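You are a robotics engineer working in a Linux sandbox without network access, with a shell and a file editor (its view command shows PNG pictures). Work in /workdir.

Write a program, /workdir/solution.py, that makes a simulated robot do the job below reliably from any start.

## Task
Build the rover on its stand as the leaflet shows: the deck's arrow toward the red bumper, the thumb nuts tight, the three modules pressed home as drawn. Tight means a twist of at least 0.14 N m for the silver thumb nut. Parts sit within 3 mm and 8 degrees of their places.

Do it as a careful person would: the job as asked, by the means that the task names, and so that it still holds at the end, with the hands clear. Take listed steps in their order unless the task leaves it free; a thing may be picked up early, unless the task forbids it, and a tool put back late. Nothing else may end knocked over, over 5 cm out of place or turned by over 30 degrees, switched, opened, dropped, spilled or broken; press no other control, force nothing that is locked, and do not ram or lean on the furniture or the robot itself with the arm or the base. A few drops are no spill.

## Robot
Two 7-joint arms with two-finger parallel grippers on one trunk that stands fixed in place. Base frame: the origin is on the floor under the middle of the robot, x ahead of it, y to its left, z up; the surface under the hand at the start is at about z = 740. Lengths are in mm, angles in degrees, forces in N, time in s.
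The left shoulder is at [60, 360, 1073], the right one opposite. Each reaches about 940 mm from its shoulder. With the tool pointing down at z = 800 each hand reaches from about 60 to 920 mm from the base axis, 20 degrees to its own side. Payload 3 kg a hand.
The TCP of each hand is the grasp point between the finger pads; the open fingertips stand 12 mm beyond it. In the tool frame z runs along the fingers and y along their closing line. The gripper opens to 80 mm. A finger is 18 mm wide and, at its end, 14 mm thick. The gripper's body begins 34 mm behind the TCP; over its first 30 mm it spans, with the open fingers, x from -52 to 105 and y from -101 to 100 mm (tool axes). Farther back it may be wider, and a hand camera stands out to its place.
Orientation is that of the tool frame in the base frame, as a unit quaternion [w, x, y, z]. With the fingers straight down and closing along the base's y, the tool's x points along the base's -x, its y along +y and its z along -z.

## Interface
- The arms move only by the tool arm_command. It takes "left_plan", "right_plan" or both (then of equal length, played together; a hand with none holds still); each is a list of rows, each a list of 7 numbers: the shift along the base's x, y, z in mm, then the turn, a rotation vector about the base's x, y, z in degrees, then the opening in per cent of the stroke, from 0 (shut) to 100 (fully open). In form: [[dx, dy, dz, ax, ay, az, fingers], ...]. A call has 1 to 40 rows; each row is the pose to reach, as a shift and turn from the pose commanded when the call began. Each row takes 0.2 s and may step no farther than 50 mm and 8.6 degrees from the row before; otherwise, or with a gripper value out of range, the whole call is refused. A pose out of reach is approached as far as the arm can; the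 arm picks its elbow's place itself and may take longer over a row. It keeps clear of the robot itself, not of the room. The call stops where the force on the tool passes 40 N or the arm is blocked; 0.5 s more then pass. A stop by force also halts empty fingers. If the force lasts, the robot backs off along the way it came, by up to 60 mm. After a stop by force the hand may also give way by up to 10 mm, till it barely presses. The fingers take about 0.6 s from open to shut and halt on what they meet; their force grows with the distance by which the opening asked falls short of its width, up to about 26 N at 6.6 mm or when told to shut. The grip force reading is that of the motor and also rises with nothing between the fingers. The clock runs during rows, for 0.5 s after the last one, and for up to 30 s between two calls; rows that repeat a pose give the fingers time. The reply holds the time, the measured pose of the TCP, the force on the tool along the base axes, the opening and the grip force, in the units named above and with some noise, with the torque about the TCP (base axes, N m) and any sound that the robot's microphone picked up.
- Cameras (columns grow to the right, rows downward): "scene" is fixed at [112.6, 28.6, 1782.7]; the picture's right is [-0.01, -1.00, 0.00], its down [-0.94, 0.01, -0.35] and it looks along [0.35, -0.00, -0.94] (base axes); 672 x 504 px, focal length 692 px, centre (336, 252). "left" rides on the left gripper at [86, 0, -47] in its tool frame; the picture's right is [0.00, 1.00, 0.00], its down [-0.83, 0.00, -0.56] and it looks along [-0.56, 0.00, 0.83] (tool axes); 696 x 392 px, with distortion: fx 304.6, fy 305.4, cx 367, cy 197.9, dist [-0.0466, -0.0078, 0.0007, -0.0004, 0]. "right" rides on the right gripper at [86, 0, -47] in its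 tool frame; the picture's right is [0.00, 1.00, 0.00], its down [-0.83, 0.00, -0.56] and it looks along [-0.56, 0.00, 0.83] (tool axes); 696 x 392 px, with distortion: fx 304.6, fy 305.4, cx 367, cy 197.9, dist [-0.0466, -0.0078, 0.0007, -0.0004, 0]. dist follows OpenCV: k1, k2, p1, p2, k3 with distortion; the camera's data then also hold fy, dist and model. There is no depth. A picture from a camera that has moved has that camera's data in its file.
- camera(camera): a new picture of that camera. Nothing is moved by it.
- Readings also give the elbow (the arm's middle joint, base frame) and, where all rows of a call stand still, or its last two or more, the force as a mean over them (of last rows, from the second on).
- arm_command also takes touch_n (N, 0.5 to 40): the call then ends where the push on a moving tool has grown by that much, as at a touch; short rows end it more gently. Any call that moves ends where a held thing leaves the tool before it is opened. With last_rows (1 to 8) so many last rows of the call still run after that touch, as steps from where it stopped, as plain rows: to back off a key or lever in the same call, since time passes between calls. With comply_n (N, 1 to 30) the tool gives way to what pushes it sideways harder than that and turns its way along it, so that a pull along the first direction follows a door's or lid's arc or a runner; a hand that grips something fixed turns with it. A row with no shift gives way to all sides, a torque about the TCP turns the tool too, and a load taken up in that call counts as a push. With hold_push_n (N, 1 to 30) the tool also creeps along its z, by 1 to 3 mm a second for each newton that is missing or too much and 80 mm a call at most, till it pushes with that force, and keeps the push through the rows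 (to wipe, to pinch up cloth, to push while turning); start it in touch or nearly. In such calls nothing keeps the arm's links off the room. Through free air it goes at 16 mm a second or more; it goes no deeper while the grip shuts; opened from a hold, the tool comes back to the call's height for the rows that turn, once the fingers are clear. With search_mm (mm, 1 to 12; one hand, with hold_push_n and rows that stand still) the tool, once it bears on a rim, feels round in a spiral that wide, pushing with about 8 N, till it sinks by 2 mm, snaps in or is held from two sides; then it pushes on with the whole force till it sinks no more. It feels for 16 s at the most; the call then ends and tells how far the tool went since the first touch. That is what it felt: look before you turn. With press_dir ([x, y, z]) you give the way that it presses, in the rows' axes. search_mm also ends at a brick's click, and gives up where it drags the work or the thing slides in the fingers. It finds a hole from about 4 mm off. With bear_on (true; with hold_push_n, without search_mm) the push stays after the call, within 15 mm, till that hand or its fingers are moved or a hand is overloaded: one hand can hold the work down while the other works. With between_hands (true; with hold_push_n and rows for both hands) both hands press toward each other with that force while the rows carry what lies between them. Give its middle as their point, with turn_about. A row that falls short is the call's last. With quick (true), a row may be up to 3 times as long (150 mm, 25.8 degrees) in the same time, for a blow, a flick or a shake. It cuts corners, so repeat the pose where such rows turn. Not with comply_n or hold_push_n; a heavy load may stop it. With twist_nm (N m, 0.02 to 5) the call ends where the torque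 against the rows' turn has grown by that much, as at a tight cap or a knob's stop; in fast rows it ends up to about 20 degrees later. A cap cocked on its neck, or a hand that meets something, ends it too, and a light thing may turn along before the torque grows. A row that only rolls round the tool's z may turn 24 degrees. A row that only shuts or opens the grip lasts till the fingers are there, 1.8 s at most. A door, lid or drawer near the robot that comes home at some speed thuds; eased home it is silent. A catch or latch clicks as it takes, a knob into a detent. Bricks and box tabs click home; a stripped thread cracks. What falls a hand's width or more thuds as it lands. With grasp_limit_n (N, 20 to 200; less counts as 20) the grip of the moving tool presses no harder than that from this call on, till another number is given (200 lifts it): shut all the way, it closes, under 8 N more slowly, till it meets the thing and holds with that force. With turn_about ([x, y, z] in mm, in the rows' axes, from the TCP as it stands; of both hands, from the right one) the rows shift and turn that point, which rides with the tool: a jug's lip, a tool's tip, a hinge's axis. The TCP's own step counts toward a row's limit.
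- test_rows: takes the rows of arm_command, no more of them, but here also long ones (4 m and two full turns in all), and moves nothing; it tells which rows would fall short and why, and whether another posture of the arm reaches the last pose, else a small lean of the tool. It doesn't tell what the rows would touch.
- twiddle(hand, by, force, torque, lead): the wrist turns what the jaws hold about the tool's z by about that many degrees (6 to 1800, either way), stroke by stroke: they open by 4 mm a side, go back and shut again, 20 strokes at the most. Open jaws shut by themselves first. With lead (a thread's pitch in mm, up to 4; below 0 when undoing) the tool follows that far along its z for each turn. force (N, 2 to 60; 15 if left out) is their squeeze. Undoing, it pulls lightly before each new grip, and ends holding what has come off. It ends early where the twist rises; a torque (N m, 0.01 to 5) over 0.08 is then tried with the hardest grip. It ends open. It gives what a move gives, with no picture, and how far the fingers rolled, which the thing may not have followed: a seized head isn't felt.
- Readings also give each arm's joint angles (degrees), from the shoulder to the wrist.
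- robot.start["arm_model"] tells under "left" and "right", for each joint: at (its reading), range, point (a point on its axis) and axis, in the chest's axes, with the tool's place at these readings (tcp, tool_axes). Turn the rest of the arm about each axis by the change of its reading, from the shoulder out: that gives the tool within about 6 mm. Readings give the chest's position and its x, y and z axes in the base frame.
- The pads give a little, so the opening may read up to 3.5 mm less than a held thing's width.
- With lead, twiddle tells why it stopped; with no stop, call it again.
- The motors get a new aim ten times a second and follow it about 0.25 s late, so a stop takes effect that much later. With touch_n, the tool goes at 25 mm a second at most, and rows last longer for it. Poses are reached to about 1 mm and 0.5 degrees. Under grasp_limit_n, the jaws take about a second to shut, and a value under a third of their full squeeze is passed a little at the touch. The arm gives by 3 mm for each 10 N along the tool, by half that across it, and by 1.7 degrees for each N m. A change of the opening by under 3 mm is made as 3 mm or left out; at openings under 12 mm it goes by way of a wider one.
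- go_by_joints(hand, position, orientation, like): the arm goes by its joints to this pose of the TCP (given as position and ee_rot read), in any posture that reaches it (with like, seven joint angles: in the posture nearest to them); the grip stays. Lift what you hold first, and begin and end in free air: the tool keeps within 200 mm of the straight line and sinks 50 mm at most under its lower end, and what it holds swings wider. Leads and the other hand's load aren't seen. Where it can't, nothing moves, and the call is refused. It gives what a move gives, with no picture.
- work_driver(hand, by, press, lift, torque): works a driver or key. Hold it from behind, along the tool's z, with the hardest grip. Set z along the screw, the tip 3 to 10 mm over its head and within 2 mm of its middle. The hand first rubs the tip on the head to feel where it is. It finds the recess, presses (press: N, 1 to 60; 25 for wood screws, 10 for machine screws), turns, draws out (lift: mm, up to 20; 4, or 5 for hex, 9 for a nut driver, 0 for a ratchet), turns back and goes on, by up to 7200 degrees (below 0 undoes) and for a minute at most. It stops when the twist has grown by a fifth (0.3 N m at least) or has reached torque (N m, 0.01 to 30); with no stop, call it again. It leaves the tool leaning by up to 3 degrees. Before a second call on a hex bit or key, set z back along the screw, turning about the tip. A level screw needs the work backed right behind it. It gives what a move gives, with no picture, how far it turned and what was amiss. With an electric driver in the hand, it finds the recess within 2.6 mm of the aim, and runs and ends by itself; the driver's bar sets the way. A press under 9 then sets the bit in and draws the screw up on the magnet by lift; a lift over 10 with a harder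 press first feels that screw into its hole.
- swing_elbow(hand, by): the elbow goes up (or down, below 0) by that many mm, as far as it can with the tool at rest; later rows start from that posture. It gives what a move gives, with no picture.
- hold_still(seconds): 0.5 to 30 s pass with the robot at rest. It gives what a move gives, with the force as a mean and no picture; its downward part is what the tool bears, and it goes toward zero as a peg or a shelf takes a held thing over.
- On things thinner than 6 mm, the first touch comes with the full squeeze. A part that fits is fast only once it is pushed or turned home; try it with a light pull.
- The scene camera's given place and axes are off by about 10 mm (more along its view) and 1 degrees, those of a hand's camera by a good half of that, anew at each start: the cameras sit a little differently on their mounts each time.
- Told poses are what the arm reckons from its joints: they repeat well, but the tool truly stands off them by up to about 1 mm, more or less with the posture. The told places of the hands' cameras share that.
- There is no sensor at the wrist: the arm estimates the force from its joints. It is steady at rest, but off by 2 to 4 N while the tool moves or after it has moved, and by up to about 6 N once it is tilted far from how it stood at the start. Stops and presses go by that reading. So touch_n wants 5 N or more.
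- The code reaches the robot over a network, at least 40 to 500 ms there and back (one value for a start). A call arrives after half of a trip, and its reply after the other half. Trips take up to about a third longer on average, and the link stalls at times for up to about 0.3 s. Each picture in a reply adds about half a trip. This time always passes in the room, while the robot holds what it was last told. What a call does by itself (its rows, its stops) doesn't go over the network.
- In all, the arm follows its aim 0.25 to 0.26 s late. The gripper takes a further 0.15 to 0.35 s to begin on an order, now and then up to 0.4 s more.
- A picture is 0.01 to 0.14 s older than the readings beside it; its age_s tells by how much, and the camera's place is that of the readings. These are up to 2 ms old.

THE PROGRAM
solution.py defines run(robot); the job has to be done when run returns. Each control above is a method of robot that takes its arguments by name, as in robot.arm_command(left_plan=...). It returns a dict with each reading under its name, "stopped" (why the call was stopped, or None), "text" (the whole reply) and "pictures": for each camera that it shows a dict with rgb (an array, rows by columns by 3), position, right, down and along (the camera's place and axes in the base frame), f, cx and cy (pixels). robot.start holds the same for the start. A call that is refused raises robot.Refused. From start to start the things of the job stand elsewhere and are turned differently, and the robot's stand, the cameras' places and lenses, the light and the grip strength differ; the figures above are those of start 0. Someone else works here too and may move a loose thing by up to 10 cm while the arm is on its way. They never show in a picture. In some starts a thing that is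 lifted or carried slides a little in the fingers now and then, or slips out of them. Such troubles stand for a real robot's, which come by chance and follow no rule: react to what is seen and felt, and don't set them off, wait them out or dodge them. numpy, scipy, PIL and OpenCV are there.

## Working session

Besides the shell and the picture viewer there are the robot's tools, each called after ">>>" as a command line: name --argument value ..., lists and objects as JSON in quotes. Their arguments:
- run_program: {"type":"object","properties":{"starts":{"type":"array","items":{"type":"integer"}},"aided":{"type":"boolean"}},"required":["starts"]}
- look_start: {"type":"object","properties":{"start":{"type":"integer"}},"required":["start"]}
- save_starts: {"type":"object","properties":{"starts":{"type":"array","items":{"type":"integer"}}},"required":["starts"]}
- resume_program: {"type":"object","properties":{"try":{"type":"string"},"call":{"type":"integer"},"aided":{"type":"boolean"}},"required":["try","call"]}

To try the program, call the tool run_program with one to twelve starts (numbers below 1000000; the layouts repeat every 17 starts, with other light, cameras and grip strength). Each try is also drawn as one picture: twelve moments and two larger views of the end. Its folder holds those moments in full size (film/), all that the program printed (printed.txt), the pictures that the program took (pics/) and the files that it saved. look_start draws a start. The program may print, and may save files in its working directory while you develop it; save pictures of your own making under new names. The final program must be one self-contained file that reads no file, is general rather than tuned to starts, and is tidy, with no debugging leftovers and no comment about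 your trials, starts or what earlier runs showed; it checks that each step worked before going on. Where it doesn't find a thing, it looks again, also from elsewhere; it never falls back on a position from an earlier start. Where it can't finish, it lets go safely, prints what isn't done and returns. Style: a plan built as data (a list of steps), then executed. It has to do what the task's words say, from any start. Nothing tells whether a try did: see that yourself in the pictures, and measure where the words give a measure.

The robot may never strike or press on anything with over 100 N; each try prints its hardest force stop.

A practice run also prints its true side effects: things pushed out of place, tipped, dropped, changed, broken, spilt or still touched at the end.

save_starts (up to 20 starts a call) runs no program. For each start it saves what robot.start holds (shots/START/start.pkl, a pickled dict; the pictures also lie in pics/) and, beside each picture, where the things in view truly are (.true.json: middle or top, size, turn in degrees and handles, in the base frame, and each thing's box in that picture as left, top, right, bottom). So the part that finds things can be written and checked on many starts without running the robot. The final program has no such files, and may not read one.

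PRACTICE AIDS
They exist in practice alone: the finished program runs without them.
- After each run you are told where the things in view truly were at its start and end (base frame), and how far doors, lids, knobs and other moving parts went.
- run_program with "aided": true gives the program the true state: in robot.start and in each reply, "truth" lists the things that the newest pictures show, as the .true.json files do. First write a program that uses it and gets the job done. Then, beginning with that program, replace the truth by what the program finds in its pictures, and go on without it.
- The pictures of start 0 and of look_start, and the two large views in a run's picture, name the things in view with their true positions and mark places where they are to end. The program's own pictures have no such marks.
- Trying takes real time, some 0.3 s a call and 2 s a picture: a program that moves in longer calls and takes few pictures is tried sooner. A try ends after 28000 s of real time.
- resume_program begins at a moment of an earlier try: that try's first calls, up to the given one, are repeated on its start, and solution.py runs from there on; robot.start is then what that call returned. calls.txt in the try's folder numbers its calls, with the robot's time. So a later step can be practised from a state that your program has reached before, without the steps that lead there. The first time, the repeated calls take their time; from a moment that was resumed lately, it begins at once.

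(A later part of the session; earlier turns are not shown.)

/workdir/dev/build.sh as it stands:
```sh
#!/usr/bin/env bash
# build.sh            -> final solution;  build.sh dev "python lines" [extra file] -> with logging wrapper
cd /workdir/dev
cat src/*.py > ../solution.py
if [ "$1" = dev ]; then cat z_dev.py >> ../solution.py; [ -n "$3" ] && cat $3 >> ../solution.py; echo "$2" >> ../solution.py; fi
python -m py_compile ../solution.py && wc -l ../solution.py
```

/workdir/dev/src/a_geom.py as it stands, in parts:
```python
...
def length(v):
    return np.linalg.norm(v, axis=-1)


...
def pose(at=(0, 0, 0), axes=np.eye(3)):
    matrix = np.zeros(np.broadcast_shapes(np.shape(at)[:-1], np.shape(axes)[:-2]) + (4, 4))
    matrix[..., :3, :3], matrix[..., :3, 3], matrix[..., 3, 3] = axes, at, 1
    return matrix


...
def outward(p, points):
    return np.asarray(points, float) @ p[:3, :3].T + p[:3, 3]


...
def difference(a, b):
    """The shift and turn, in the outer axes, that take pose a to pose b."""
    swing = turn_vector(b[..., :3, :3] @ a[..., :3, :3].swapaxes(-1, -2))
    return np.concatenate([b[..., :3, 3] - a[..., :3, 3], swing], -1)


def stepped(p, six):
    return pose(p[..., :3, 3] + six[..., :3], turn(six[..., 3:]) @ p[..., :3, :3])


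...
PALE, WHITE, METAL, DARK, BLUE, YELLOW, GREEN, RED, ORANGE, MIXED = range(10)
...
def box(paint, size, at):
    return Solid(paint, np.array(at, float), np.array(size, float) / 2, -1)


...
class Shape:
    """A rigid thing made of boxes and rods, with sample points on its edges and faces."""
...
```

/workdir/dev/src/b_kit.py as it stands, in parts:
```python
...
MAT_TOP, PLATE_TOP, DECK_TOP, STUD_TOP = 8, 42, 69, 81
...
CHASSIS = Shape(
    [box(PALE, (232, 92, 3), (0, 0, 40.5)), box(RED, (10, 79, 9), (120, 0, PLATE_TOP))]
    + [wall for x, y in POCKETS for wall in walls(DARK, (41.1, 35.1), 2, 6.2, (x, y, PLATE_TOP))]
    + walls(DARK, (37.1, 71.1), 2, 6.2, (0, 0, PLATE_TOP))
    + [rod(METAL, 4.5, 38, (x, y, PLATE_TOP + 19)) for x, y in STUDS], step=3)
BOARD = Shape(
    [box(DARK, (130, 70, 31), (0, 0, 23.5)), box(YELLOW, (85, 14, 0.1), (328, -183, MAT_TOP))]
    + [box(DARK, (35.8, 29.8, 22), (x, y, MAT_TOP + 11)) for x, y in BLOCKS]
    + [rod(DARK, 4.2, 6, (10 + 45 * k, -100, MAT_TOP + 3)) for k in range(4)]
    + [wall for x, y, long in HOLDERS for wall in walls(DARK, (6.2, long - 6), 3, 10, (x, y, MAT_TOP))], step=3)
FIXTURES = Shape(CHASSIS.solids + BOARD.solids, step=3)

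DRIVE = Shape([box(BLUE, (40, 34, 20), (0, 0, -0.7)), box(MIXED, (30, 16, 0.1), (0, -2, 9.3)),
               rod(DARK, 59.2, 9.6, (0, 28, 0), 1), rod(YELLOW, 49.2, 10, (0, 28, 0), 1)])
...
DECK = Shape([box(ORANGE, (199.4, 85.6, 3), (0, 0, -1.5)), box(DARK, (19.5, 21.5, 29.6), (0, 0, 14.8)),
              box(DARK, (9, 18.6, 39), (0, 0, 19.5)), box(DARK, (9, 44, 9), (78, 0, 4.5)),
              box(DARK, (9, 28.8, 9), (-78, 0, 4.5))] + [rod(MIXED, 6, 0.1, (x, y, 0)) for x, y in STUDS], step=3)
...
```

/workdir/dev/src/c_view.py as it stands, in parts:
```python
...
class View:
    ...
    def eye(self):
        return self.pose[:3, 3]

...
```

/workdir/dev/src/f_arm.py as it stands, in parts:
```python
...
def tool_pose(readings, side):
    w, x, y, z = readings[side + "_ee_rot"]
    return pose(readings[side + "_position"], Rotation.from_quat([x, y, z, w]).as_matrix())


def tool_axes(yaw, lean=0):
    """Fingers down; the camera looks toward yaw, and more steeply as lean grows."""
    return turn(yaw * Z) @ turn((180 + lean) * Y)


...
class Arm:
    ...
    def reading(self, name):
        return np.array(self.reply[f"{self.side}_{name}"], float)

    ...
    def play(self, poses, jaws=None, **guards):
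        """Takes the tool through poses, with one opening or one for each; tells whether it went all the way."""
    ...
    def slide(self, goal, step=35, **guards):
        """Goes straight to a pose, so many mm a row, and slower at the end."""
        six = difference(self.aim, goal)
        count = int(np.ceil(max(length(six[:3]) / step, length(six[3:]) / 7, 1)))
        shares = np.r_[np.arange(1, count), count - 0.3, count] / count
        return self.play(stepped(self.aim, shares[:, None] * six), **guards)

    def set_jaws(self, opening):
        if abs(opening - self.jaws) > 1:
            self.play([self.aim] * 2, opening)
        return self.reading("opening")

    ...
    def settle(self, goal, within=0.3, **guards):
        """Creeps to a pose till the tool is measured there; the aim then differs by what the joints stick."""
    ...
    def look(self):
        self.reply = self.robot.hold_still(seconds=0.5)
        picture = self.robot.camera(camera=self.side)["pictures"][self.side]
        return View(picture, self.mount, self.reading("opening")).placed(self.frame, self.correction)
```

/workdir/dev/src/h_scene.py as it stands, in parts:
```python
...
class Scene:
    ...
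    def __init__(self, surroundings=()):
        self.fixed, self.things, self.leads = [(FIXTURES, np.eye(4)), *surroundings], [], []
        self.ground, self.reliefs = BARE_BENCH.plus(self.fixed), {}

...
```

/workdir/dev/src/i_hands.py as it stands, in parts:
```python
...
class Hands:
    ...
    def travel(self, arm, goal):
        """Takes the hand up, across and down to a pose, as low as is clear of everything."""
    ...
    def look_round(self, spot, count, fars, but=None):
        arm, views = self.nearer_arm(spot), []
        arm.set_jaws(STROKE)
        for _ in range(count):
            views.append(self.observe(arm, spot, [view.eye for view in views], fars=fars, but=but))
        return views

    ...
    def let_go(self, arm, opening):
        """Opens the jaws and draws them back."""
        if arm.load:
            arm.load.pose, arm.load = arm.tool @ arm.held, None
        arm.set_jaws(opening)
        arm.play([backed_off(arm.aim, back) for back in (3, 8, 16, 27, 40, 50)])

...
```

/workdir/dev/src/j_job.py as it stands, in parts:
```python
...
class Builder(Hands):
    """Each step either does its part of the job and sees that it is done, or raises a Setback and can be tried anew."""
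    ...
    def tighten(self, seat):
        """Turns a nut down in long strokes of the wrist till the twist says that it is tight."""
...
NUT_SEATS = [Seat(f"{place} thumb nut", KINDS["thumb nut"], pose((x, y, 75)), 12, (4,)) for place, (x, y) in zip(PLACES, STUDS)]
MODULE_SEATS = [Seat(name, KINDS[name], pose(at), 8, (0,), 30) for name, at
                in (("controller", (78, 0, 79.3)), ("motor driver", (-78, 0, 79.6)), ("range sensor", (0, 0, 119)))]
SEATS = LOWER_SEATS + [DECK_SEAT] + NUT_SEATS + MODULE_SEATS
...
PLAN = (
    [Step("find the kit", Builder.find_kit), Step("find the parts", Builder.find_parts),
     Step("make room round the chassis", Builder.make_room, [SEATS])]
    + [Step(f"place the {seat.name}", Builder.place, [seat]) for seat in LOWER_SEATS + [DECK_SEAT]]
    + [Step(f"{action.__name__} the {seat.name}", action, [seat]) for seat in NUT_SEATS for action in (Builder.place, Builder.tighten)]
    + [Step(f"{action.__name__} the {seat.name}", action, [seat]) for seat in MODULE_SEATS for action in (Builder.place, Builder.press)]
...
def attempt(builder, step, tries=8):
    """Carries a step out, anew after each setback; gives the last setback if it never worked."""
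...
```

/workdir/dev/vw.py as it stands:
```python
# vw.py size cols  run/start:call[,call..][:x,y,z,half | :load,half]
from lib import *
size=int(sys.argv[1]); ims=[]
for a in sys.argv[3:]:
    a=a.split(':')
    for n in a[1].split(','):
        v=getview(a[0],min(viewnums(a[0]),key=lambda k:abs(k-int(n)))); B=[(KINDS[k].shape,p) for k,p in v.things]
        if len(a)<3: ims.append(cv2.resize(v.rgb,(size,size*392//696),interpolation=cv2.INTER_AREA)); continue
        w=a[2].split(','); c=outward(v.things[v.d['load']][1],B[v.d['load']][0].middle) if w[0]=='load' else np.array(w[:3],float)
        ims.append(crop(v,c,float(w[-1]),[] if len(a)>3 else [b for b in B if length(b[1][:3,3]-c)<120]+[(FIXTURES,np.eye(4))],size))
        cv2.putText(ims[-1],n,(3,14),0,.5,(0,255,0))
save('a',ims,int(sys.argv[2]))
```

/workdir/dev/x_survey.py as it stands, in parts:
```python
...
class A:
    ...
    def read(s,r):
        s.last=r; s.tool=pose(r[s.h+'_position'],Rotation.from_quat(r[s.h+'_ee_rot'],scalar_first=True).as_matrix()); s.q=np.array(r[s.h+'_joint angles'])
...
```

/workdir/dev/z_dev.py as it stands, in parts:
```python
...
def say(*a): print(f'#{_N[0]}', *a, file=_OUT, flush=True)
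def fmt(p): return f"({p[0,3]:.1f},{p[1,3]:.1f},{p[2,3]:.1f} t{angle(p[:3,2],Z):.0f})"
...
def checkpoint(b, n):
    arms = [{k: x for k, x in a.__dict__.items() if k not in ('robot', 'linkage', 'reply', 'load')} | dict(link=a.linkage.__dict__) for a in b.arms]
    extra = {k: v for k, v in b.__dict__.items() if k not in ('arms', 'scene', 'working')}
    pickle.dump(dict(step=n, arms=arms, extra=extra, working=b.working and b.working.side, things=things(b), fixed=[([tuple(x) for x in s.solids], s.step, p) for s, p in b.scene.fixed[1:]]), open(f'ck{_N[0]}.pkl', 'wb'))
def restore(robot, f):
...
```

View /workdir/v/a.jpg

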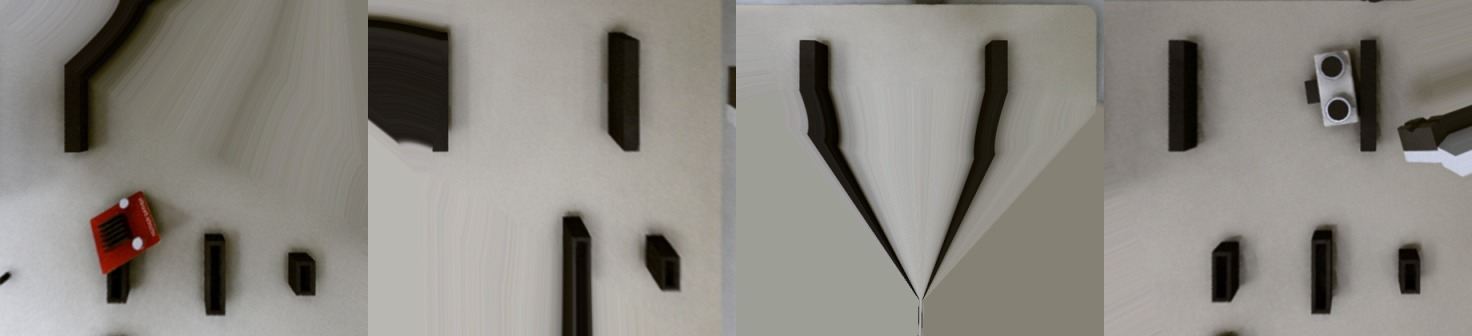

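```bash
cd /workdir/dev; python - <<'E'
import re
p='src/b_kit.py'; s=open(p).read()
s=s.replace("box(DARK, (9, 44, 9), (78, 0, 4.5))","box(DARK, (9, 44, 9), (80, 0, 4.5))")
s=s.replace("FIXTURES = Shape(CHASSIS.solids + BOARD.solids, step=3)\n","FIXTURES = Shape(CHASSIS.solids + BOARD.solids, step=3)\nRAILS = Shape([box(DARK, (9.8, 69.7, 12), (x, 20, MAT_TOP + 6)) for x in (195, 315)], step=3)\n")
open(p,'w').write(s)
p='src/h_scene.py'; s=open(p).read()
s=s.replace("[(FIXTURES, np.eye(4)), *surroundings]","[(FIXTURES, np.eye(4)), (RAILS, np.eye(4)), *surroundings]")
open(p,'w').write(s)
p='src/j_job.py'; s=open(p).read()
s=s.replace("(78, 0, 79.3)","(80, 0, 79.3)")
open(p,'w').write(s)
E
cat > x_nut2.py <<'E'
def ONLY(b):
    robot=b.arms[0].robot
    def tr(x,y):
        r=robot.camera(camera='scene'); p=outward(b.arms[0].frame,(x,y,75))
        return [t for t in r.get('truth',[]) if 'nut' in t['name'] and length(np.array(t.get('centre',t.get('top')))-p)<15]
    def at(deg,dz=0): return stepped(start,np.r_[0,0,-dz,0,0,-deg])
    def yaw(): return (-difference(start,arm.tool)[5]+20)%360-20
    def back():
        a=yaw(); arm.play([arm.tool]*2,27.4); n=max(1,int(np.ceil(a/23))); arm.play([at(a)]+[at(a*(1-(k+1)/n)) for k in range(n)])
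    attempt(b,PLAN[13]); arm,start=b.tighten(NUT_SEATS[0])
    for k in range(3):
        arm.reply=robot.hold_still(seconds=2); say('STILL',arm.reading('wrist_torque')*100)
    say(arm.reply['text'])
    for s in range(7):
        arm.set_jaws(0); ok=arm.play([at(0,1.5)]+[at(23.5*(k+1),1.5) for k in range(12)])
        say('STROKE',s,ok,round(yaw()),arm.reading('wrist_torque')*100,arm.reading('wrist_force'))
        back()
    say('TRUTH',robot.camera(camera=arm.side).get('truth'))
    for s in range(3):
        arm.set_jaws(0)
        for a in range(1,13):
            arm.play([at(23.5*a,1.5)]*4); m=arm.reading('wrist_torque')[2]; arm.reply=robot.hold_still(seconds=1)
            say('SLOW',s,a,round(yaw()-23.5*a,1),m,arm.reading('wrist_torque')[2],arm.reading('opening'))
        back(); arm.look(); say('TRUTH',[t for t in robot.camera(camera=arm.side).get('truth') if 'nut' in t['name']])
    b.let_go(arm,27.4)
    attempt(b,PLAN[15]); arm,start=b.tighten(NUT_SEATS[1])
    for s in range(6):
        arm.set_jaws(0); ok=arm.play([at(0,1.5)]+[at(23.5*(k+1),1.5) for k in range(12)])
        say('STROKE',s,ok,round(yaw()),arm.reading('wrist_torque')*100,arm.reading('wrist_force'))
        back()
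    arm.play([at(20*k) for k in range(1,7)]); stops=0
    for s in range(14):
        t=_TS[0]; arm.reply=robot.twiddle(hand=arm.side,by=100,lead=0.8,torque=0.2); arm.commanded=tool_pose(arm.reply,arm.side)
        say('TWIDDLE',s,round(yaw()),fmt(arm.tool),arm.reading('opening'),arm.reply['stopped'],_TS[0]-t)
        stops+=bool(arm.reply['stopped'])
        if stops>2: break
    say(arm.reply['text']); arm.jaws=30
    b.let_go(arm,30); arm.look()
    sink=Builder.sink
    def fine(s,a,d):
        sink(s,a,d/3); sink(s,a,d/3); return sink(s,a,d/3)
    Builder.sink=fine
    for k in (21,23): attempt(b,PLAN[k],2); b.look_round(PLAN[k].arguments[0].pose[:3,3],2,(150,190))
E
sed -i 's/b.scene.fixed\[1:\]/b.scene.fixed[2:]/' z_dev.py
bash build.sh dev 'RESUME="/workdir/runs/009_start0/ck407.pkl"' x_nut2.py
```

```text
1938 ../solution.py
```

>>> resume_program --try "009_start0" --call 407 --aided true

```text
start 0: the program ran to its end; ended at 1501 s after 322 calls; force stops 0; side effects: none; picture: runs/011_start0/film.png
truly, at the start (base frame, mm): wheel drive middle [543.0, 297.0, 768.0], turned -74.0 degrees; wheel drive middle [450.0, 284.0, 768.0], turned -122.0 degrees; wheel drive middle [660.0, 140.0, 763.0], turned -35.0 degrees; wheel drive middle [426.0, 184.0, 768.0], turned 38.0 degrees; rover battery middle [467.0, 25.0, 757.0], turned -18.0 degrees; deck spacer middle [371.0, -132.0, 760.0], turned -82.0 degrees; deck spacer middle [627.0, -137.0, 760.0], turned -90.0 degrees; deck spacer middle [478.0, -243.0, 760.0], turned -12.0 degrees; deck spacer middle [693.0, -418.0, 752.0], turned 34.0 degrees; rover deck middle [578.0, -323.0, 781.0], turned -90.0 degrees; silver thumb nut middle [352.0, 109.0, 750.0], turned 91.0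 degrees; silver thumb nut middle [405.0, -285.0, 754.0], turned -3.0 degrees; silver thumb nut middle [427.0, -137.0, 754.0], turned -80.0 degrees; silver thumb nut middle [500.0, -105.0, 754.0], turned 88.0 degrees; motor driver middle [494.0, -294.0, 757.0], turned 31.0 degrees; rover controller middle [483.0, -177.0, 754.0], turned -7.0 degrees
truly, at the end (base frame, mm): wheel drive middle [593.0, -151.0, 793.0], turned 90.0 degrees; wheel drive middle [524.0, -152.0, 793.0], turned -90.0 degrees; wheel drive middle [524.0, 17.0, 793.0], turned -89.0 degrees; wheel drive middle [592.0, 17.0, 793.0], turned 90.0 degrees; deck spacer middle [522.0, -28.0, 794.0], turned -138.0 degrees; deck spacer middle [523.0, -107.0, 794.0], turned 3.0 degrees; rover deck middle [559.0, -68.0, 827.0], turned -90.0 degrees; silver thumb nut middle [352.0, 109.0, 750.0], turned 91.0 degrees; silver thumb nut middle [406.0, -285.0, 754.0], turned -3.0 degrees; silver thumb nut middle [594.0, -27.0, 815.0], turned 74.0 degrees; silver thumb nut middle [594.0, -107.0, 815.0], turned -154.0 degrees; motor driver middle [559.0, 10.0, 821.0], turned -90.0 degrees; rover controller middle [559.0, -148.0, 817.0], turned -90.0 degrees; range sensor middle [672.0, -335.0, 749.0], turned 88.0 degrees; rover chassis middle [558.0, -72.0, 794.0], turned -90.0 degrees; rover work board middle [503.0, -68.0, 758.0], turned -90.0 degrees
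```

```bash
cd /workdir; grep -E 'STILL|STROKE|SLOW|TWIDDLE|NOTE|sink|STEP|PRINT| seat|END' runs/011_start0/log.txt | cut -c1-260; grep TRUTH runs/011_start0/log.txt | tail -3 | cut -c1-300
```

```text
#407 STEP 13 place the rear left thumb nut sim 0 real 0 cpu 1
#424  seat 0.2 0.5 0.0 -0.0 -0.0 -0.0
#426  sink 6.0 lag -0.2 part (-40.0,36.4,83.2 t0) F [ 0.1 -1.7  0. ]
#427  sink 5.2 lag 2.1 part (-40.0,36.0,80.1 t0) F [-1.  -2.9  4.4]
#436  seat 0.0 1.0 -0.0 -0.0 0.0 -0.0
#438 STILL [  0.  -1. -12.]
#439 STILL [  0.  -3. -11.]
#440 STILL [  0.  -2. -11.]
#442 STROKE 0 True 282 [  2. -10.   2.] [-4.2 -2.2  0.4]
#446 STROKE 1 True 282 [-13.   4. -12.] [-2.7 -1.5  0.7]
#450 STROKE 2 True 282 [ 5. 15. -4.] [-3.  -1.8 -1. ]
#454 STROKE 3 True 282 [ -3. -24.   3.] [-3.2 -0.4  1.4]
#458 STROKE 4 True 282 [-11. -20.  -5.] [-4.  -3.1  2.5]
#462 STROKE 5 True 282 [ -1. -14.   1.] [-3.3 -2.4 -0.5]
#466 STROKE 6 True 282 [-28.  -4.  -6.] [-3.5 -0.7  2.4]
#472 SLOW 0 1 0.1 -0.13 -0.12 20.7
#474 SLOW 0 2 0.1 0.08 0.07 20.7
#476 SLOW 0 3 0.4 -0.14 -0.14 20.7
#478 SLOW 0 4 0.0 0.02 0.02 20.7
#480 SLOW 0 5 0.2 0.02 0.01 20.7
#482 SLOW 0 6 0.1 0.02 0.01 20.7
#484 SLOW 0 7 -0.2 0.03 0.02 20.7
#486 SLOW 0 8 0.1 0.05 0.03 20.1
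#488 SLOW 0 9 0.0 0.25 0.21 20.1
#490 SLOW 0 10 -0.2 -0.02 0.0 20.7
#492 SLOW 0 11 -0.1 0.21 0.09 20.4
#494 SLOW 0 12 0.1 -0.08 -0.05 20.4
#502 SLOW 1 1 0.1 -0.01 -0.01 20.7
#504 SLOW 1 2 0.1 0.23 0.15 20.4
#506 SLOW 1 3 -0.1 -0.02 0.03 20.1
#508 SLOW 1 4 0.2 0.01 0.02 20.7
#510 SLOW 1 5 -0.1 0.11 0.05 20.4
#512 SLOW 1 6 0.3 -0.02 -0.03 20.4
#514 SLOW 1 7 -0.2 -0.03 -0.05 20.7
#516 SLOW 1 8 -0.0 0.31 0.23 20.4
#518 SLOW 1 9 0.0 -0.2 -0.16 20.4
#520 SLOW 1 10 0.0 -0.12 -0.11 20.7
#522 SLOW 1 11 0.0 0.21 0.18 20.1
#524 SLOW 1 12 0.2 0.01 0.01 20.4
#532 SLOW 2 1 0.1 -0.14 -0.14 20.7
#534 SLOW 2 2 -0.4 0.15 0.08 20.4
#536 SLOW 2 3 0.3 -0.15 -0.12 20.1
#538 SLOW 2 4 0.2 0.07 0.04 20.7
#540 SLOW 2 5 0.0 0.28 0.2 20.4
#542 SLOW 2 6 0.1 0.0 0.01 20.4
#544 SLOW 2 7 -0.2 -0.01 -0.06 20.7
#546 SLOW 2 8 -0.2 0.0 -0.01 20.1
#548 SLOW 2 9 0.0 0.02 0.04 20.4
#550 SLOW 2 10 -0.1 0.19 0.16 20.7
#552 SLOW 2 11 -0.2 0.09 0.09 20.1
#554 SLOW 2 12 -0.2 0.05 0.03 20.7
#560 STEP 15 place the front left thumb nut sim 1007 real 581 cpu 3
#577  seat 0.2 0.7 0.0 0.0 0.0 -0.0
#583  sink 6.0 lag -0.6 part (40.2,36.9,82.7 t0) F [-1.5 -0.3  1.2]
#584  sink 4.7 lag 1.6 part (40.8,36.6,79.6 t0) F [-1.3 -0.1  4.1]
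#594  seat 0.7 0.9 -0.0 0.0 -0.0 -0.0
#597 STROKE 0 True 282 [  7. -22.  -7.] [-1.6 -3.   1. ]
#601 STROKE 1 True 282 [ 6.  2. -5.] [ 0.  -1.8 -1.1]
#605 STROKE 2 True 282 [ -5. -30.  -1.] [-2.3 -0.5  1.9]
#609 STROKE 3 True 282 [-14.  -2. -10.] [-1.7 -1.8  1.2]
#613 STROKE 4 True 282 [13.  3. -8.] [-1.  -1.9 -0.5]
#617 STROKE 5 True 282 [-15.  -3.  -1.] [-0.8 -0.8 -0.6]
#621   NOTE ['fingers rolled: 100.0', 'strokes: 2']
#621 TWIDDLE 0 220 (40.5,36.3,89.5 t180) 32.6 None 7.899999999999864
#622   NOTE ['fingers rolled: 100.0', 'strokes: 2']
#622 TWIDDLE 1 320 (40.5,36.7,89.2 t180) 32.6 None 8.100000000000136
#623   NOTE ['fingers rolled: 100.0', 'strokes: 2']
#623 TWIDDLE 2 300 (40.7,36.3,88.7 t180) 32.3 None 21.199999999999818
#624   NOTE ['fingers rolled: 100.0', 'strokes: 2']
#624 TWIDDLE 3 280 (40.6,36.3,88.5 t179) 33.0 None 21.700000000000045
#625   NOTE ['fingers rolled: 88.0', 'strokes: 3', 'stopped: the twist at the wrist rose to the torque asked for']
#625 TWIDDLE 4 264 (40.3,35.8,88.2 t179) 33.3 the twist at the wrist rose to the torque asked for 23.5
#626   NOTE ['fingers rolled: 100.0', 'strokes: 2']
#626 TWIDDLE 5 304 (41.0,35.7,88.1 t180) 32.6 None 16.200000000000045
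#627   NOTE ['fingers rolled: 100.0', 'strokes: 4']
#627 TWIDDLE 6 290 (40.8,35.7,88.4 t180) 32.6 None 38.200000000000045
#628   NOTE ['fingers rolled: 11.0', 'strokes: 2', 'stopped: the twist at the wrist rose to the torque asked for']
#628 TWIDDLE 7 301 (40.6,35.8,88.6 t180) 32.3 the twist at the wrist rose to the torque asked for 12.700000000000045
#629   NOTE ['fingers rolled: 100.0', 'strokes: 4']
#629 TWIDDLE 8 290 (40.0,35.5,87.9 t180) 32.6 None 38.299999999999955
#630   NOTE ['fingers rolled: 11.0', 'strokes: 2', 'stopped: the twist at the wrist rose to the torque asked for']
#630 TWIDDLE 9 302 (40.0,35.7,88.0 t180) 33.3 the twist at the wrist rose to the torque asked for 18.200000000000045
#633 STEP 21 place the controller sim 1348 real 1129 cpu 4
#651  seat 0.9 0.1 0.0 -0.0 -0.0 -0.0
#657  sink 1.3 lag 0.6 part (80.8,-0.3,88.6 t0) F [-1.4 -1.4 -0.5]
#658  sink 1.3 lag 0.5 part (80.7,-0.1,87.8 t0) F [-1.3 -1.1  1.3]
#659  sink 1.3 lag 0.6 part (81.1,-0.3,87.1 t0) F [-1.4 -1.5  3.3]
#660  sink 1.3 lag 1.3 part (81.1,-0.2,87.1 t0) F [-1.9 -1.9  4.8]
#661  sink 1.3 lag 0.5 part (80.9,0.2,86.3 t0) F [-3.2 -1.9  8.3]
#662  sink 1.3 lag 1.2 part (80.9,0.4,86.2 t0) F [-3.5 -2.1  9.7]
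#663  sink 1.3 lag -0.6 part (80.7,0.3,84.3 t0) F [-4.5 -2.   9.5]
#664  sink 1.3 lag 0.8 part (80.7,0.5,83.8 t0) F [-4.8 -2.1 10.2]
#665   NOTE ['heard: snap']
#665  sink 1.3 lag -0.3 part (80.6,0.5,82.2 t0) F [-1.1 -2.6  8.1]
#666  sink 1.3 lag 0.5 part (80.6,0.3,81.4 t0) F [-2.3 -3.1 11. ]
#667  sink 1.3 lag 1.2 part (80.6,0.3,81.3 t0) F [-2.9 -3.5 13. ]
#668  sink 1.3 lag 0.8 part (80.7,0.6,80.8 t0) F [-3.7 -4.  14.1]
#680 STEP 23 place the motor driver sim 1425 real 1225 cpu 6
#701  seat -0.3 0.3 0.0 -0.0 -0.0 -0.0
#706  sink 1.3 lag -0.1 part (-78.3,-0.1,88.5 t0) F [-0.3 -0.6 -0.9]
#707  sink 1.3 lag 0.9 part (-78.3,-0.1,88.1 t0) F [-0.8 -0.7  1.4]
#708  sink 1.3 lag 0.3 part (-78.2,-0.0,87.1 t0) F [-0.5 -0.6  3. ]
#709  sink 1.3 lag 0.7 part (-78.3,-0.1,86.5 t0) F [-1.3 -1.2  6.5]
#710  sink 1.3 lag 1.0 part (-78.3,-0.0,86.2 t0) F [-1.9 -1.8  8.5]
#711  sink 1.3 lag 0.8 part (-78.5,0.1,85.7 t0) F [-2.5 -2.2 10.3]
#712  sink 1.3 lag 1.0 part (-78.7,0.2,85.4 t0) F [-2.7 -2.3 11. ]
#713  sink 1.3 lag 0.9 part (-78.6,0.4,85.0 t0) F [-2.6 -1.2 12. ]
#714  sink 1.3 lag 0.8 part (-79.0,0.3,84.5 t0) F [-3.3 -1.2 13.7]
#715  sink 1.3 lag 0.2 part (-79.7,0.4,83.4 t0) F [-3.5 -0.7 15. ]
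#716  sink 1.3 lag 1.0 part (-80.0,0.4,83.1 t0) F [-1.1  0.3 15.5]
#717  sink 1.3 lag 0.7 part (-80.5,0.5,82.5 t0) F [ 0.2  0.1 14.4]
#718   NOTE ['heard: snap']
#729 END sim 1501 real 1318 cpu 7 mem 236
#499 TRUTH [{'name': 'silver thumb nut', 'centre': [352.0, 109.0, 750.0], 'size': [22.0, 21.0, 12.0], 'yaw': 91.0, 'tilt': 90, 'foot_top_z': [740.0, 761.0]}, {'name': 'silver thumb nut', 'centre': [405.0, -285.0, 754.0], 'size': [22.0, 21.0, 12.0], 'yaw': -3.0, 'tilt': 0, 'foot_top_z': [748.0, 760.0
#529 TRUTH [{'name': 'silver thumb nut', 'centre': [352.0, 109.0, 750.0], 'size': [22.0, 21.0, 12.0], 'yaw': 91.0, 'tilt': 90, 'foot_top_z': [740.0, 761.0]}, {'name': 'silver thumb nut', 'centre': [405.0, -285.0, 754.0], 'size': [22.0, 21.0, 12.0], 'yaw': -3.0, 'tilt': 0, 'foot_top_z': [748.0, 760.0
#559 TRUTH [{'name': 'silver thumb nut', 'centre': [352.0, 109.0, 750.0], 'size': [22.0, 21.0, 12.0], 'yaw': 91.0, 'tilt': 90, 'foot_top_z': [740.0, 761.0]}, {'name': 'silver thumb nut', 'centre': [405.0, -285.0, 754.0], 'size': [22.0, 21.0, 12.0], 'yaw': -3.0, 'tilt': 0, 'foot_top_z': [748.0, 760.0
```

```bash
cd /workdir; grep TRUTH runs/011_start0/log.txt | grep -o "'centre': \[59[3-5].0, -2[6-9].0, 81[^}]*}" | cut -c1-200; grep -A14 '^#440 time' runs/011_start0/log.txt | grep -vE 'position|ee_rot|angles|elbow' | cut -c1-200; sed -n '/^#502 /,/^#524 /p' runs/011_start0/log.txt | grep '  \. ' | cut -c1-150; grep -E '^#(717|718|719|720) ' runs/011_start0/log.txt | cut -c1-170;  cd dev; python vw.py 400 4 11/0:498,528,558:-40,36,78,18:x 11/0:633:40,36,78,18:x 11/0:679:80,0,78,35 11/0:729,725:-78,0,80,35 11/0:701:-78,0,95,35
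```

```text
'centre': [595.0, -28.0, 815.0], 'size': [22.0, 21.0, 12.0], 'yaw': -79.0, 'tilt': 0, 'foot_top_z': [809.0, 821.0]}
'centre': [595.0, -28.0, 815.0], 'size': [22.0, 21.0, 12.0], 'yaw': 76.0, 'tilt': 0, 'foot_top_z': [809.0, 821.0]}
'centre': [595.0, -28.0, 815.0], 'size': [22.0, 21.0, 12.0], 'yaw': 74.0, 'tilt': 0, 'foot_top_z': [809.0, 821.0]}
'centre': [595.0, -28.0, 815.0], 'size': [22.0, 21.0, 12.0], 'yaw': 73.0, 'tilt': 0, 'foot_top_z': [809.0, 821.0]}
#440 time_s: 771.5
left_wrist_force: [1.5, -0.1, -0.5]
left_mean force: [1.39, -0.15, -0.5]
left_wrist_torque: [-0.04, 0.0, 0.01]
left_opening: 79.6
left_finger_force: 0.2
right_wrist_force: [0.5, -0.9, 1.4]
right_mean force: [0.44, -0.91, 1.39]
right_wrist_torque: [0.0, -0.02, -0.11]
#503   . arm r 4 [595.2, -27.4, 829.9] F [1.2, -1.2, 4.0] M [-0.12, -0.02, 0.23] op 20.4 25.7 q[40, 33, -8, 109, 7, 37, -148] 4.8s
#505   . arm r 4 [594.9, -27.6, 829.4] F [0.0, -0.2, 0.2] M [-0.1, 0.09, -0.02] op 20.1 25.8 q[43, 34, -12, 108, 11, 38, -126] 4.7s
#507   . arm r 4 [594.8, -27.9, 829.4] F [-2.7, -2.3, -0.1] M [-0.05, -0.05, 0.01] op 20.7 26.0 q[48, 35, -17, 108, 16, 38, -106] 4.7s
#509   . arm r 4 [594.6, -27.5, 829.5] F [-3.3, -0.5, -0.5] M [-0.13, -0.01, 0.11] op 20.4 25.8 q[51, 35, -20, 108, 19, 38, -85] 4.8s
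#511   . arm r 4 [594.6, -27.1, 829.4] F [-4.3, -2.3, -0.1] M [0.04, -0.1, -0.02] op 20.4 26.2 q[56, 37, -26, 108, 24, 40, -64] 5.3s
#513   . arm r 4 [594.7, -26.7, 829.4] F [-0.6, 0.8, 0.0] M [0.02, -0.27, -0.03] op 20.7 26.0 q[59, 38, -29, 108, 27, 40, -43] 5.3s
#515   . arm r 4 [594.7, -27.3, 829.5] F [-2.2, -0.8, 0.3] M [-0.1, 0.05, 0.31] op 20.4 25.8 q[64, 39, -34, 107, 32, 42, -22] 5.5s
#517   . arm r 4 [595.0, -27.3, 829.6] F [-1.0, -0.3, -1.4] M [0.05, -0.09, -0.2] op 20.4 25.9 q[67, 41, -37, 107, 35, 44, 0] 5.4s
#519   . arm r 4 [594.9, -27.6, 829.8] F [-1.4, -0.3, -0.5] M [-0.07, 0.01, -0.12] op 20.7 26.0 q[71, 43, -42, 106, 40, 45, 19] 4.8s
#521   . arm r 4 [595.1, -28.0, 829.4] F [-0.6, -3.5, -0.2] M [0.0, -0.01, 0.21] op 20.1 26.1 q[73, 45, -45, 106, 43, 47, 41] 5.4s
#523   . arm r 4 [594.6, -28.0, 829.5] F [0.1, -3.7, 0.8] M [-0.09, 0.04, 0.01] op 20.4 25.6 q[76, 48, -49, 106, 47, 49, 63] 4.6s
#717   . arm r 2 [558.9, 17.5, 831.7] F [0.2, 0.1, 14.4] M [0.03, -0.06, -0.01] op 38.8 25.9 q[36, 34, 1, 106, -8, 44, -45] 3.5s
#717  sink 1.3 lag 0.7 part (-80.5,0.5,82.5 t0) F [ 0.2  0.1 14.4]
#718   . arm r 4 [558.2, 15.2, 830.7] F [2.4, 0.7, -0.1] M [-0.09, -0.22, 0.14] op 38.8 26.1 q[36, 34, 1, 106, -8, 43, -45] 3.9s
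#718   NOTE ['heard: snap']
#719   . arm r 2 [558.2, 15.2, 830.7] F [0.0, 0.7, -0.1] M [-0.12, -0.17, 0.08] op 54.1 0.1 q[36, 34, 1, 106, -8, 44, -45] 2.1s
#720   . arm r 6 [558.1, 20.9, 880.9] F [-0.3, -1.3, -1.0] M [-0.09, -0.09, -0.11] op 54.1 0.1 q[36, 29, 2, 106, -8, 49, -46] 1.0s
```

View /workdir/v/a.jpg

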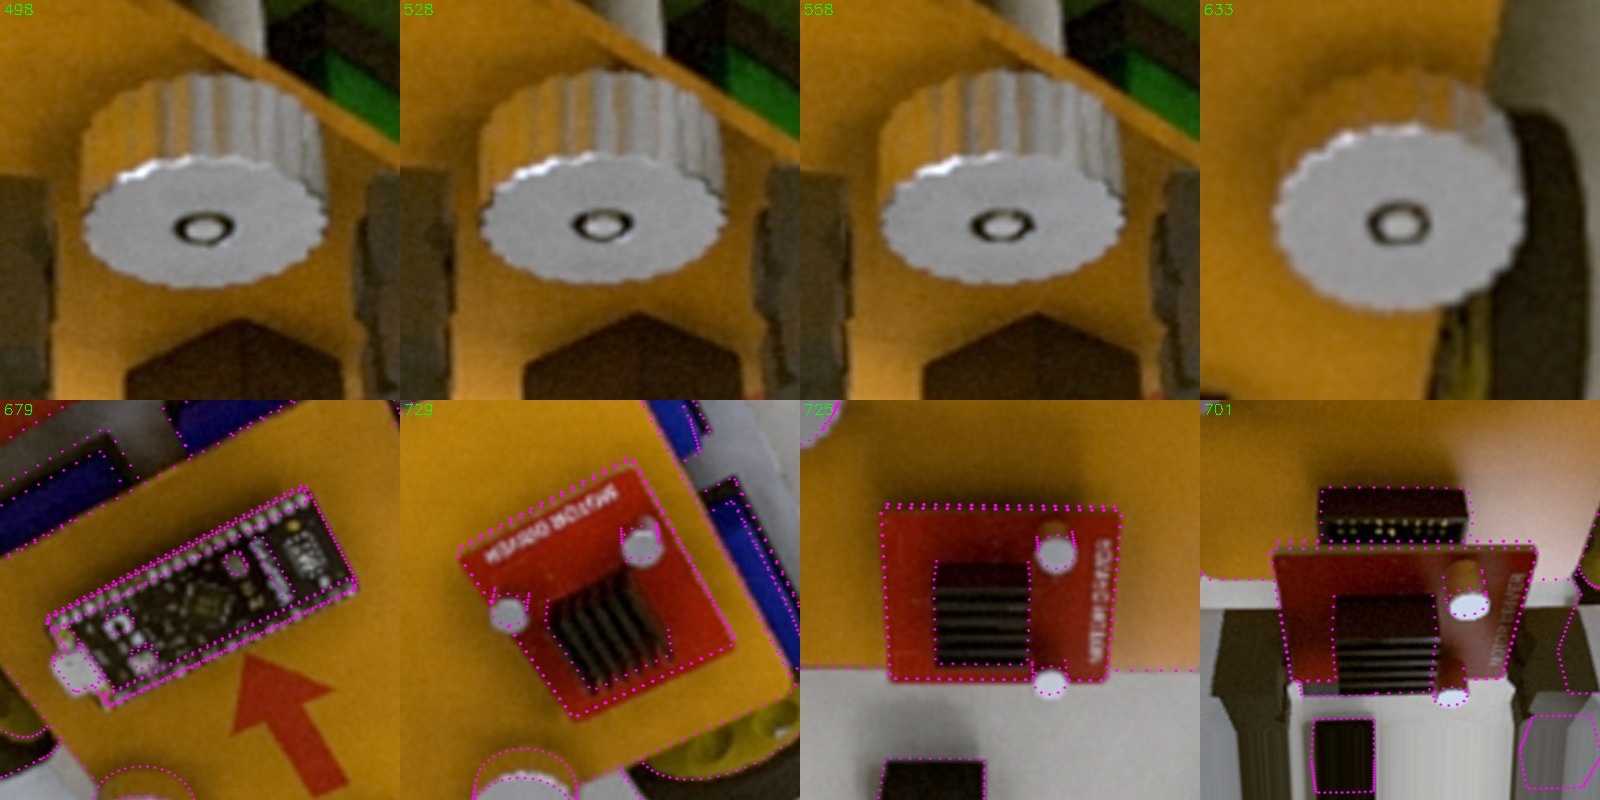

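```bash
cd /workdir/dev
cat > x_nut3.py <<'E'
def ONLY(b):
    robot=b.arms[0].robot; arm=b.arms[1]
    M=lambda:int(round(arm.reading('wrist_torque')[2]*100))
    def at(deg,z): return pose((-40,36.6,z),tool_axes(15-deg))
    b.travel(arm,at(0,115)); arm.set_jaws(27.4)
    for z in (88,85,83):
        arm.settle(at(0,z),.5); r=[M()]; arm.set_jaws(0); r.append(M())
        for a in range(2,42,2): arm.play([at(a,z)]); r.append(M())
        arm.set_jaws(27.4); say('FINE',z,r,M())
        for step,n in ((8,1),(8,3),(23,2)):
            r=[]
            for a in (0,7,15,22):
                arm.slide(at(a,z)); arm.set_jaws(0); arm.play([at(a+step*(k+1),z) for k in range(n)]); m=M(); arm.play([arm.aim],27.4); r.append(m-M())
            say('DIFF',z,step,n,r)
        for tw in (.15,.2,.3,.45):
            arm.slide(at(0,z)); arm.set_jaws(0); m0=M(); ok=arm.play([at(3*(k+1),z) for k in range(20)],twist_nm=tw); m=M(); y=difference(at(0,z),arm.tool)[5]; arm.play([arm.aim],27.4)
            say('GUARD',z,tw,ok,round(y),m-m0,m-M())
    b.let_go(arm,27.4); say('TRUTH',[t for t in robot.camera(camera=arm.side).get('truth') if 'nut' in t['name'] and t['centre'][2]>800])
E
bash build.sh dev 'RESUME="/workdir/runs/011_start0/ck560.pkl"' x_nut3.py
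```

```text
1913 ../solution.py
```

>>> resume_program --try "011_start0" --call 560 --aided true

```text
start 0: the program ran to its end; ended at 1464 s after 266 calls; force stops 0; side effects: none; picture: runs/012_start0/film.png
truly, at the start (base frame, mm): wheel drive middle [543.0, 297.0, 768.0], turned -74.0 degrees; wheel drive middle [450.0, 284.0, 768.0], turned -122.0 degrees; wheel drive middle [660.0, 140.0, 763.0], turned -35.0 degrees; wheel drive middle [426.0, 184.0, 768.0], turned 38.0 degrees; rover battery middle [467.0, 25.0, 757.0], turned -18.0 degrees; deck spacer middle [371.0, -132.0, 760.0], turned -82.0 degrees; deck spacer middle [627.0, -137.0, 760.0], turned -90.0 degrees; deck spacer middle [478.0, -243.0, 760.0], turned -12.0 degrees; deck spacer middle [693.0, -418.0, 752.0], turned 34.0 degrees; rover deck middle [578.0, -323.0, 781.0], turned -90.0 degrees; silver thumb nut middle [352.0, 109.0, 750.0], turned 91.0 degrees; silver thumb nut middle [405.0, -285.0, 754.0], turned -3.0 degrees; silver thumb nut middle [427.0, -137.0, 754.0], turned -80.0 degrees; silver thumb nut middle [500.0, -105.0, 754.0], turned 88.0 degrees; motor driver middle [494.0, -294.0, 757.0], turned 31.0 degrees; rover controller middle [483.0, -177.0, 754.0], turned -7.0 degrees
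truly, at the end (base frame, mm): wheel drive middle [591.0, -155.0, 793.0], turned 89.0 degrees; wheel drive middle [524.0, -154.0, 793.0], turned -91.0 degrees; wheel drive middle [526.0, 14.0, 793.0], turned -91.0 degrees; wheel drive middle [594.0, 13.0, 793.0], turned 89.0 degrees; deck spacer middle [523.0, -30.0, 794.0], turned -139.0 degrees; deck spacer middle [522.0, -110.0, 794.0], turned 2.0 degrees; rover deck middle [558.0, -71.0, 827.0], turned -92.0 degrees; silver thumb nut middle [352.0, 109.0, 750.0], turned 91.0 degrees; silver thumb nut middle [405.0, -287.0, 754.0], turned -3.0 degrees; silver thumb nut middle [595.0, -31.0, 815.0], turned 51.0 degrees; silver thumb nut middle [383.0, 0.0, 754.0], turned 36.0 degrees; motor driver middle [494.0, -297.0, 757.0], turned 30.0 degrees; rover controller middle [394.0, -60.0, 754.0], turned 119.0 degrees; range sensor middle [672.0, -335.0, 749.0], turned 88.0 degrees; rover chassis middle [559.0, -76.0, 794.0], turned -91.0 degrees; rover work board middle [504.0, -71.0, 758.0], turned -90.0 degrees
```

```bash
cd /workdir; grep -E 'FINE|DIFF|GUARD|NOTE|PRINT|END|settle' runs/012_start0/log.txt | cut -c1-200; grep '  \. ' runs/012_start0/log.txt | awk 'NR%9==3' | cut -c1-110
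```

```text
#563   settle True 1 0.1 0.3 0.6 -0.1 -0.1 -0.1
#585 FINE 88 [1, 6, 14, 15, 13, 14, 17, 8, 7, 4, 5, 1, 3, -6, -3, 3, -11, -16, -7, 3, 17, 21] -8
#601 DIFF 88 8 1 [19, 13, 4, -3]
#617 DIFF 88 8 3 [4, -5, 21, 20]
#628   NOTE ['right hand out of reach, approached as far as the arm can: row 2 (row 2: joint 7 at its end (1 is at the shoulder); short by 0.0 mm and 9.0 degrees)']
#632   NOTE ['right hand out of reach, approached as far as the arm can: row 2 (row 2: joint 7 at its end (1 is at the shoulder); short by 0.0 mm and 16.0 degrees)']
#633 DIFF 88 23 2 [24, -21, 12, 5]
#636   NOTE ['stopped in row 2 (right hand): the torque grew by the amount asked; the commanded pose is now the measured one']
#637 GUARD 88 0.15 False -1 -10 -3
#640   NOTE ['stopped in row 3 (right hand): the torque grew by the amount asked; the commanded pose is now the measured one']
#641 GUARD 88 0.2 False -2 1 -5
#644   NOTE ['right hand out of reach, approached as far as the arm can: row 19 (row 19: joint 7 at its end (1 is at the shoulder); short by 0.0 mm and 4.0 degrees)']
#645 GUARD 88 0.3 False -52 -8 12
#648   NOTE ['right hand out of reach, approached as far as the arm can: row 19 (row 19: joint 7 at its end (1 is at the shoulder); short by 0.0 mm and 5.0 degrees)']
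#649 GUARD 88 0.45 False -52 20 21
#650   settle False 1 0.9 -3.7 -4.2 -0.3 -0.5 -0.4
#672 FINE 85 [-13, -6, 16, 26, 12, 13, 18, 14, 16, 18, 20, 20, 10, 2, 8, 3, 14, 12, 24, 11, 6, 8] 4
#688 DIFF 85 8 1 [12, 31, 17, 17]
#704 DIFF 85 8 3 [20, 16, -3, 19]
#715   NOTE ['right hand out of reach, approached as far as the arm can: row 2 (row 2: joint 7 at its end (1 is at the shoulder); short by 1.0 mm and 9.0 degrees)']
#719   NOTE ['right hand out of reach, approached as far as the arm can: row 2 (row 2: joint 7 at its end (1 is at the shoulder); short by 0.0 mm and 16.0 degrees)']
#720 DIFF 85 23 2 [8, 11, 13, 11]
#723   NOTE ['stopped in row 5 (right hand): the torque grew by the amount asked; the commanded pose is now the measured one']
#724 GUARD 85 0.15 False -10 -7 -8
#727   NOTE ['stopped in row 5 (right hand): the torque grew by the amount asked; the commanded pose is now the measured one']
#728 GUARD 85 0.2 False -11 0 -6
#731   NOTE ['stopped in row 6 (right hand): the torque grew by the amount asked; the commanded pose is now the measured one']
#732 GUARD 85 0.3 False -14 -1 -5
#735   NOTE ['right hand out of reach, approached as far as the arm can: row 19 (row 19: joint 7 at its end (1 is at the shoulder); short by 1.0 mm and 4.0 degrees)']
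#736 GUARD 85 0.45 False -53 14 16
#738   settle True 2 0.0 -0.3 -0.3 0.3 -0.0 -0.1
#760 FINE 83 [-3, 2, 3, 6, -4, -5, -12, 9, 18, 30, 32, 15, 5, 18, 26, 7, 20, 12, 8, -6, -3, -21] -21
#776 DIFF 83 8 1 [3, 13, 17, 14]
#792 DIFF 83 8 3 [24, 15, 19, 3]
#803   NOTE ['right hand out of reach, approached as far as the arm can: row 2 (row 2: joint 7 at its end (1 is at the shoulder); short by 0.0 mm and 9.0 degrees)']
#807   NOTE ['right hand out of reach, approached as far as the arm can: row 2 (row 2: joint 7 at its end (1 is at the shoulder); short by 0.0 mm and 16.0 degrees)']
#808 DIFF 83 23 2 [3, 12, -9, 2]
#811   NOTE ['stopped in row 8 (right hand): the torque grew by the amount asked; the commanded pose is now the measured one']
#812 GUARD 83 0.15 False -18 -12 -4
#815   NOTE ['stopped in row 8 (right hand): the torque grew by the amount asked; the commanded pose is now the measured one']
#816 GUARD 83 0.2 False -19 12 8
#819   NOTE ['stopped in row 8 (right hand): the torque grew by the amount asked; the commanded pose is now the measured one']
#820 GUARD 83 0.3 False -18 -3 -5
#823   NOTE ['stopped in row 8 (right hand): the torque grew by the amount asked; the commanded pose is now the measured one']
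#824 GUARD 83 0.45 False -21 20 3
#826 END sim 1463 real 1648 cpu 2 mem 149
#563   . arm r 6 [595.0, -27.3, 829.7] F [-1.1, -1.0, 0.5] M [-0.05, -0.24, 0.01] op 27.5 0.1 q[33, 33, -1, 10
#572   . arm r 1 [594.3, -27.4, 829.7] F [-0.3, -0.9, 1.4] M [-0.14, -0.16, 0.04] op 20.7 25.8 q[42, 34, -11, 
#581   . arm r 1 [594.2, -27.4, 829.5] F [-0.4, -1.4, 0.7] M [-0.13, -0.19, -0.07] op 20.1 26.0 q[66, 41, -37,
#590   . arm r 2 [594.2, -27.1, 828.7] F [-0.5, -2.0, -0.1] M [0.09, -0.1, -0.07] op 27.5 0.1 q[70, 43, -42, 1
#599   . arm r 2 [594.3, -26.8, 828.8] F [0.7, -0.3, -0.3] M [0.0, -0.03, -0.06] op 20.7 25.9 q[73, 45, -45, 1
#608   . arm r 3 [594.5, -27.1, 829.5] F [0.0, -1.2, -0.6] M [-0.14, -0.17, -0.13] op 20.1 25.8 q[74, 45, -46,
#617   . arm r 1 [594.2, -28.0, 829.3] F [0.6, 0.2, -0.4] M [-0.17, -0.15, -0.05] op 27.5 0.0 q[84, 56, -59, 1
#626   . arm r 7 [595.0, -27.3, 829.5] F [0.5, -0.7, 0.5] M [-0.11, 0.0, 0.02] op 27.2 0.1 q[93, 81, -80, 103,
#635   . arm r 2 [593.9, -25.3, 827.7] F [2.6, -0.1, -0.6] M [0.02, -0.19, -0.11] op 20.1 26.2 q[93, 82, -80, 
#644   . arm r 20 [596.2, -29.0, 829.3] F [3.3, -2.7, 1.0] M [-0.03, 0.04, -0.02] op 20.7 26.0 q[94, 88, -84, 
#653   . arm r 1 [592.7, -27.5, 823.1] F [7.3, 1.8, 0.3] M [0.1, -0.29, 0.26] op 20.4 25.8 q[93, 81, -78, 103,
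#662   . arm r 1 [593.1, -27.9, 823.6] F [8.5, 1.7, 1.0] M [-0.01, -0.35, 0.1] op 21.1 25.6 q[93, 81, -79, 103
#671   . arm r 1 [593.6, -29.0, 823.8] F [9.1, -0.2, 1.9] M [-0.02, -0.39, 0.08] op 20.7 26.3 q[93, 81, -79, 1
#680   . arm r 1 [592.6, -27.4, 823.9] F [-0.2, -0.8, -0.7] M [-0.08, -0.1, -0.06] op 27.5 0.0 q[93, 79, -77, 
#689   . arm r 6 [590.6, -27.9, 822.0] F [0.1, -1.0, -0.8] M [0.1, -0.07, 0.02] op 27.2 0.1 q[92, 76, -75, 103
#698   . arm r 2 [593.1, -28.1, 823.3] F [5.9, -0.3, 0.4] M [-0.04, -0.24, -0.01] op 20.7 26.5 q[92, 77, -76, 
#707   . arm r 2 [593.5, -30.3, 823.4] F [6.5, -3.6, -1.2] M [0.0, -0.3, 0.15] op 20.4 26.1 q[92, 78, -76, 103
#716   . arm r 1 [593.3, -30.5, 823.7] F [-1.4, -0.6, -1.9] M [-0.05, -0.29, 0.03] op 27.5 0.1 q[94, 91, -85, 
#725   . arm r 3 [594.0, -27.4, 826.9] F [-1.1, 0.2, -0.2] M [-0.14, -0.16, -0.02] op 27.2 0.2 q[93, 79, -78, 
#734   . arm r 2 [594.1, -27.5, 826.4] F [-4.1, -1.1, 0.9] M [-0.04, -0.32, -0.14] op 20.7 26.4 q[93, 79, -78,
#743   . arm r 1 [593.7, -27.0, 823.7] F [0.4, -2.0, 0.3] M [0.11, -0.01, -0.05] op 20.7 26.3 q[93, 81, -79, 1
#752   . arm r 1 [594.5, -27.2, 824.1] F [3.7, -0.8, 0.0] M [-0.09, -0.15, 0.26] op 21.1 26.0 q[93, 82, -79, 1
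#761   . arm r 7 [593.1, -27.3, 823.4] F [-0.7, -0.8, -0.3] M [-0.1, -0.22, -0.04] op 26.9 0.0 q[93, 81, -79, 
#770   . arm r 2 [594.0, -26.4, 823.6] F [-0.6, -1.4, 0.0] M [0.03, -0.12, -0.15] op 20.4 26.4 q[93, 81, -79, 
#779   . arm r 3 [594.2, -26.9, 823.8] F [4.0, 1.2, -0.7] M [0.03, -0.2, 0.24] op 20.7 26.0 q[93, 81, -79, 103
#788   . arm r 1 [595.0, -28.2, 823.8] F [-0.2, -0.4, -2.0] M [-0.11, -0.1, 0.02] op 27.2 0.1 q[93, 82, -79, 1
#797   . arm r 7 [593.5, -27.2, 823.7] F [0.0, -1.9, -1.0] M [0.05, 0.1, 0.09] op 27.5 0.0 q[93, 80, -78, 103,
#806   . arm r 2 [594.0, -26.3, 824.6] F [4.5, -1.4, -0.1] M [-0.16, -0.13, 0.0] op 20.7 25.7 q[93, 79, -78, 1
#815   . arm r 20 [594.7, -26.7, 824.7] F [0.1, -0.9, 0.1] M [0.01, -0.04, 0.13] op 20.4 26.0 q[92, 79, -77, 1
#824   . arm r 1 [595.1, -27.0, 824.5] F [-1.3, -1.7, -0.3] M [0.13, -0.22, 0.03] op 27.5 0.1 q[92, 78, -77, 1
```

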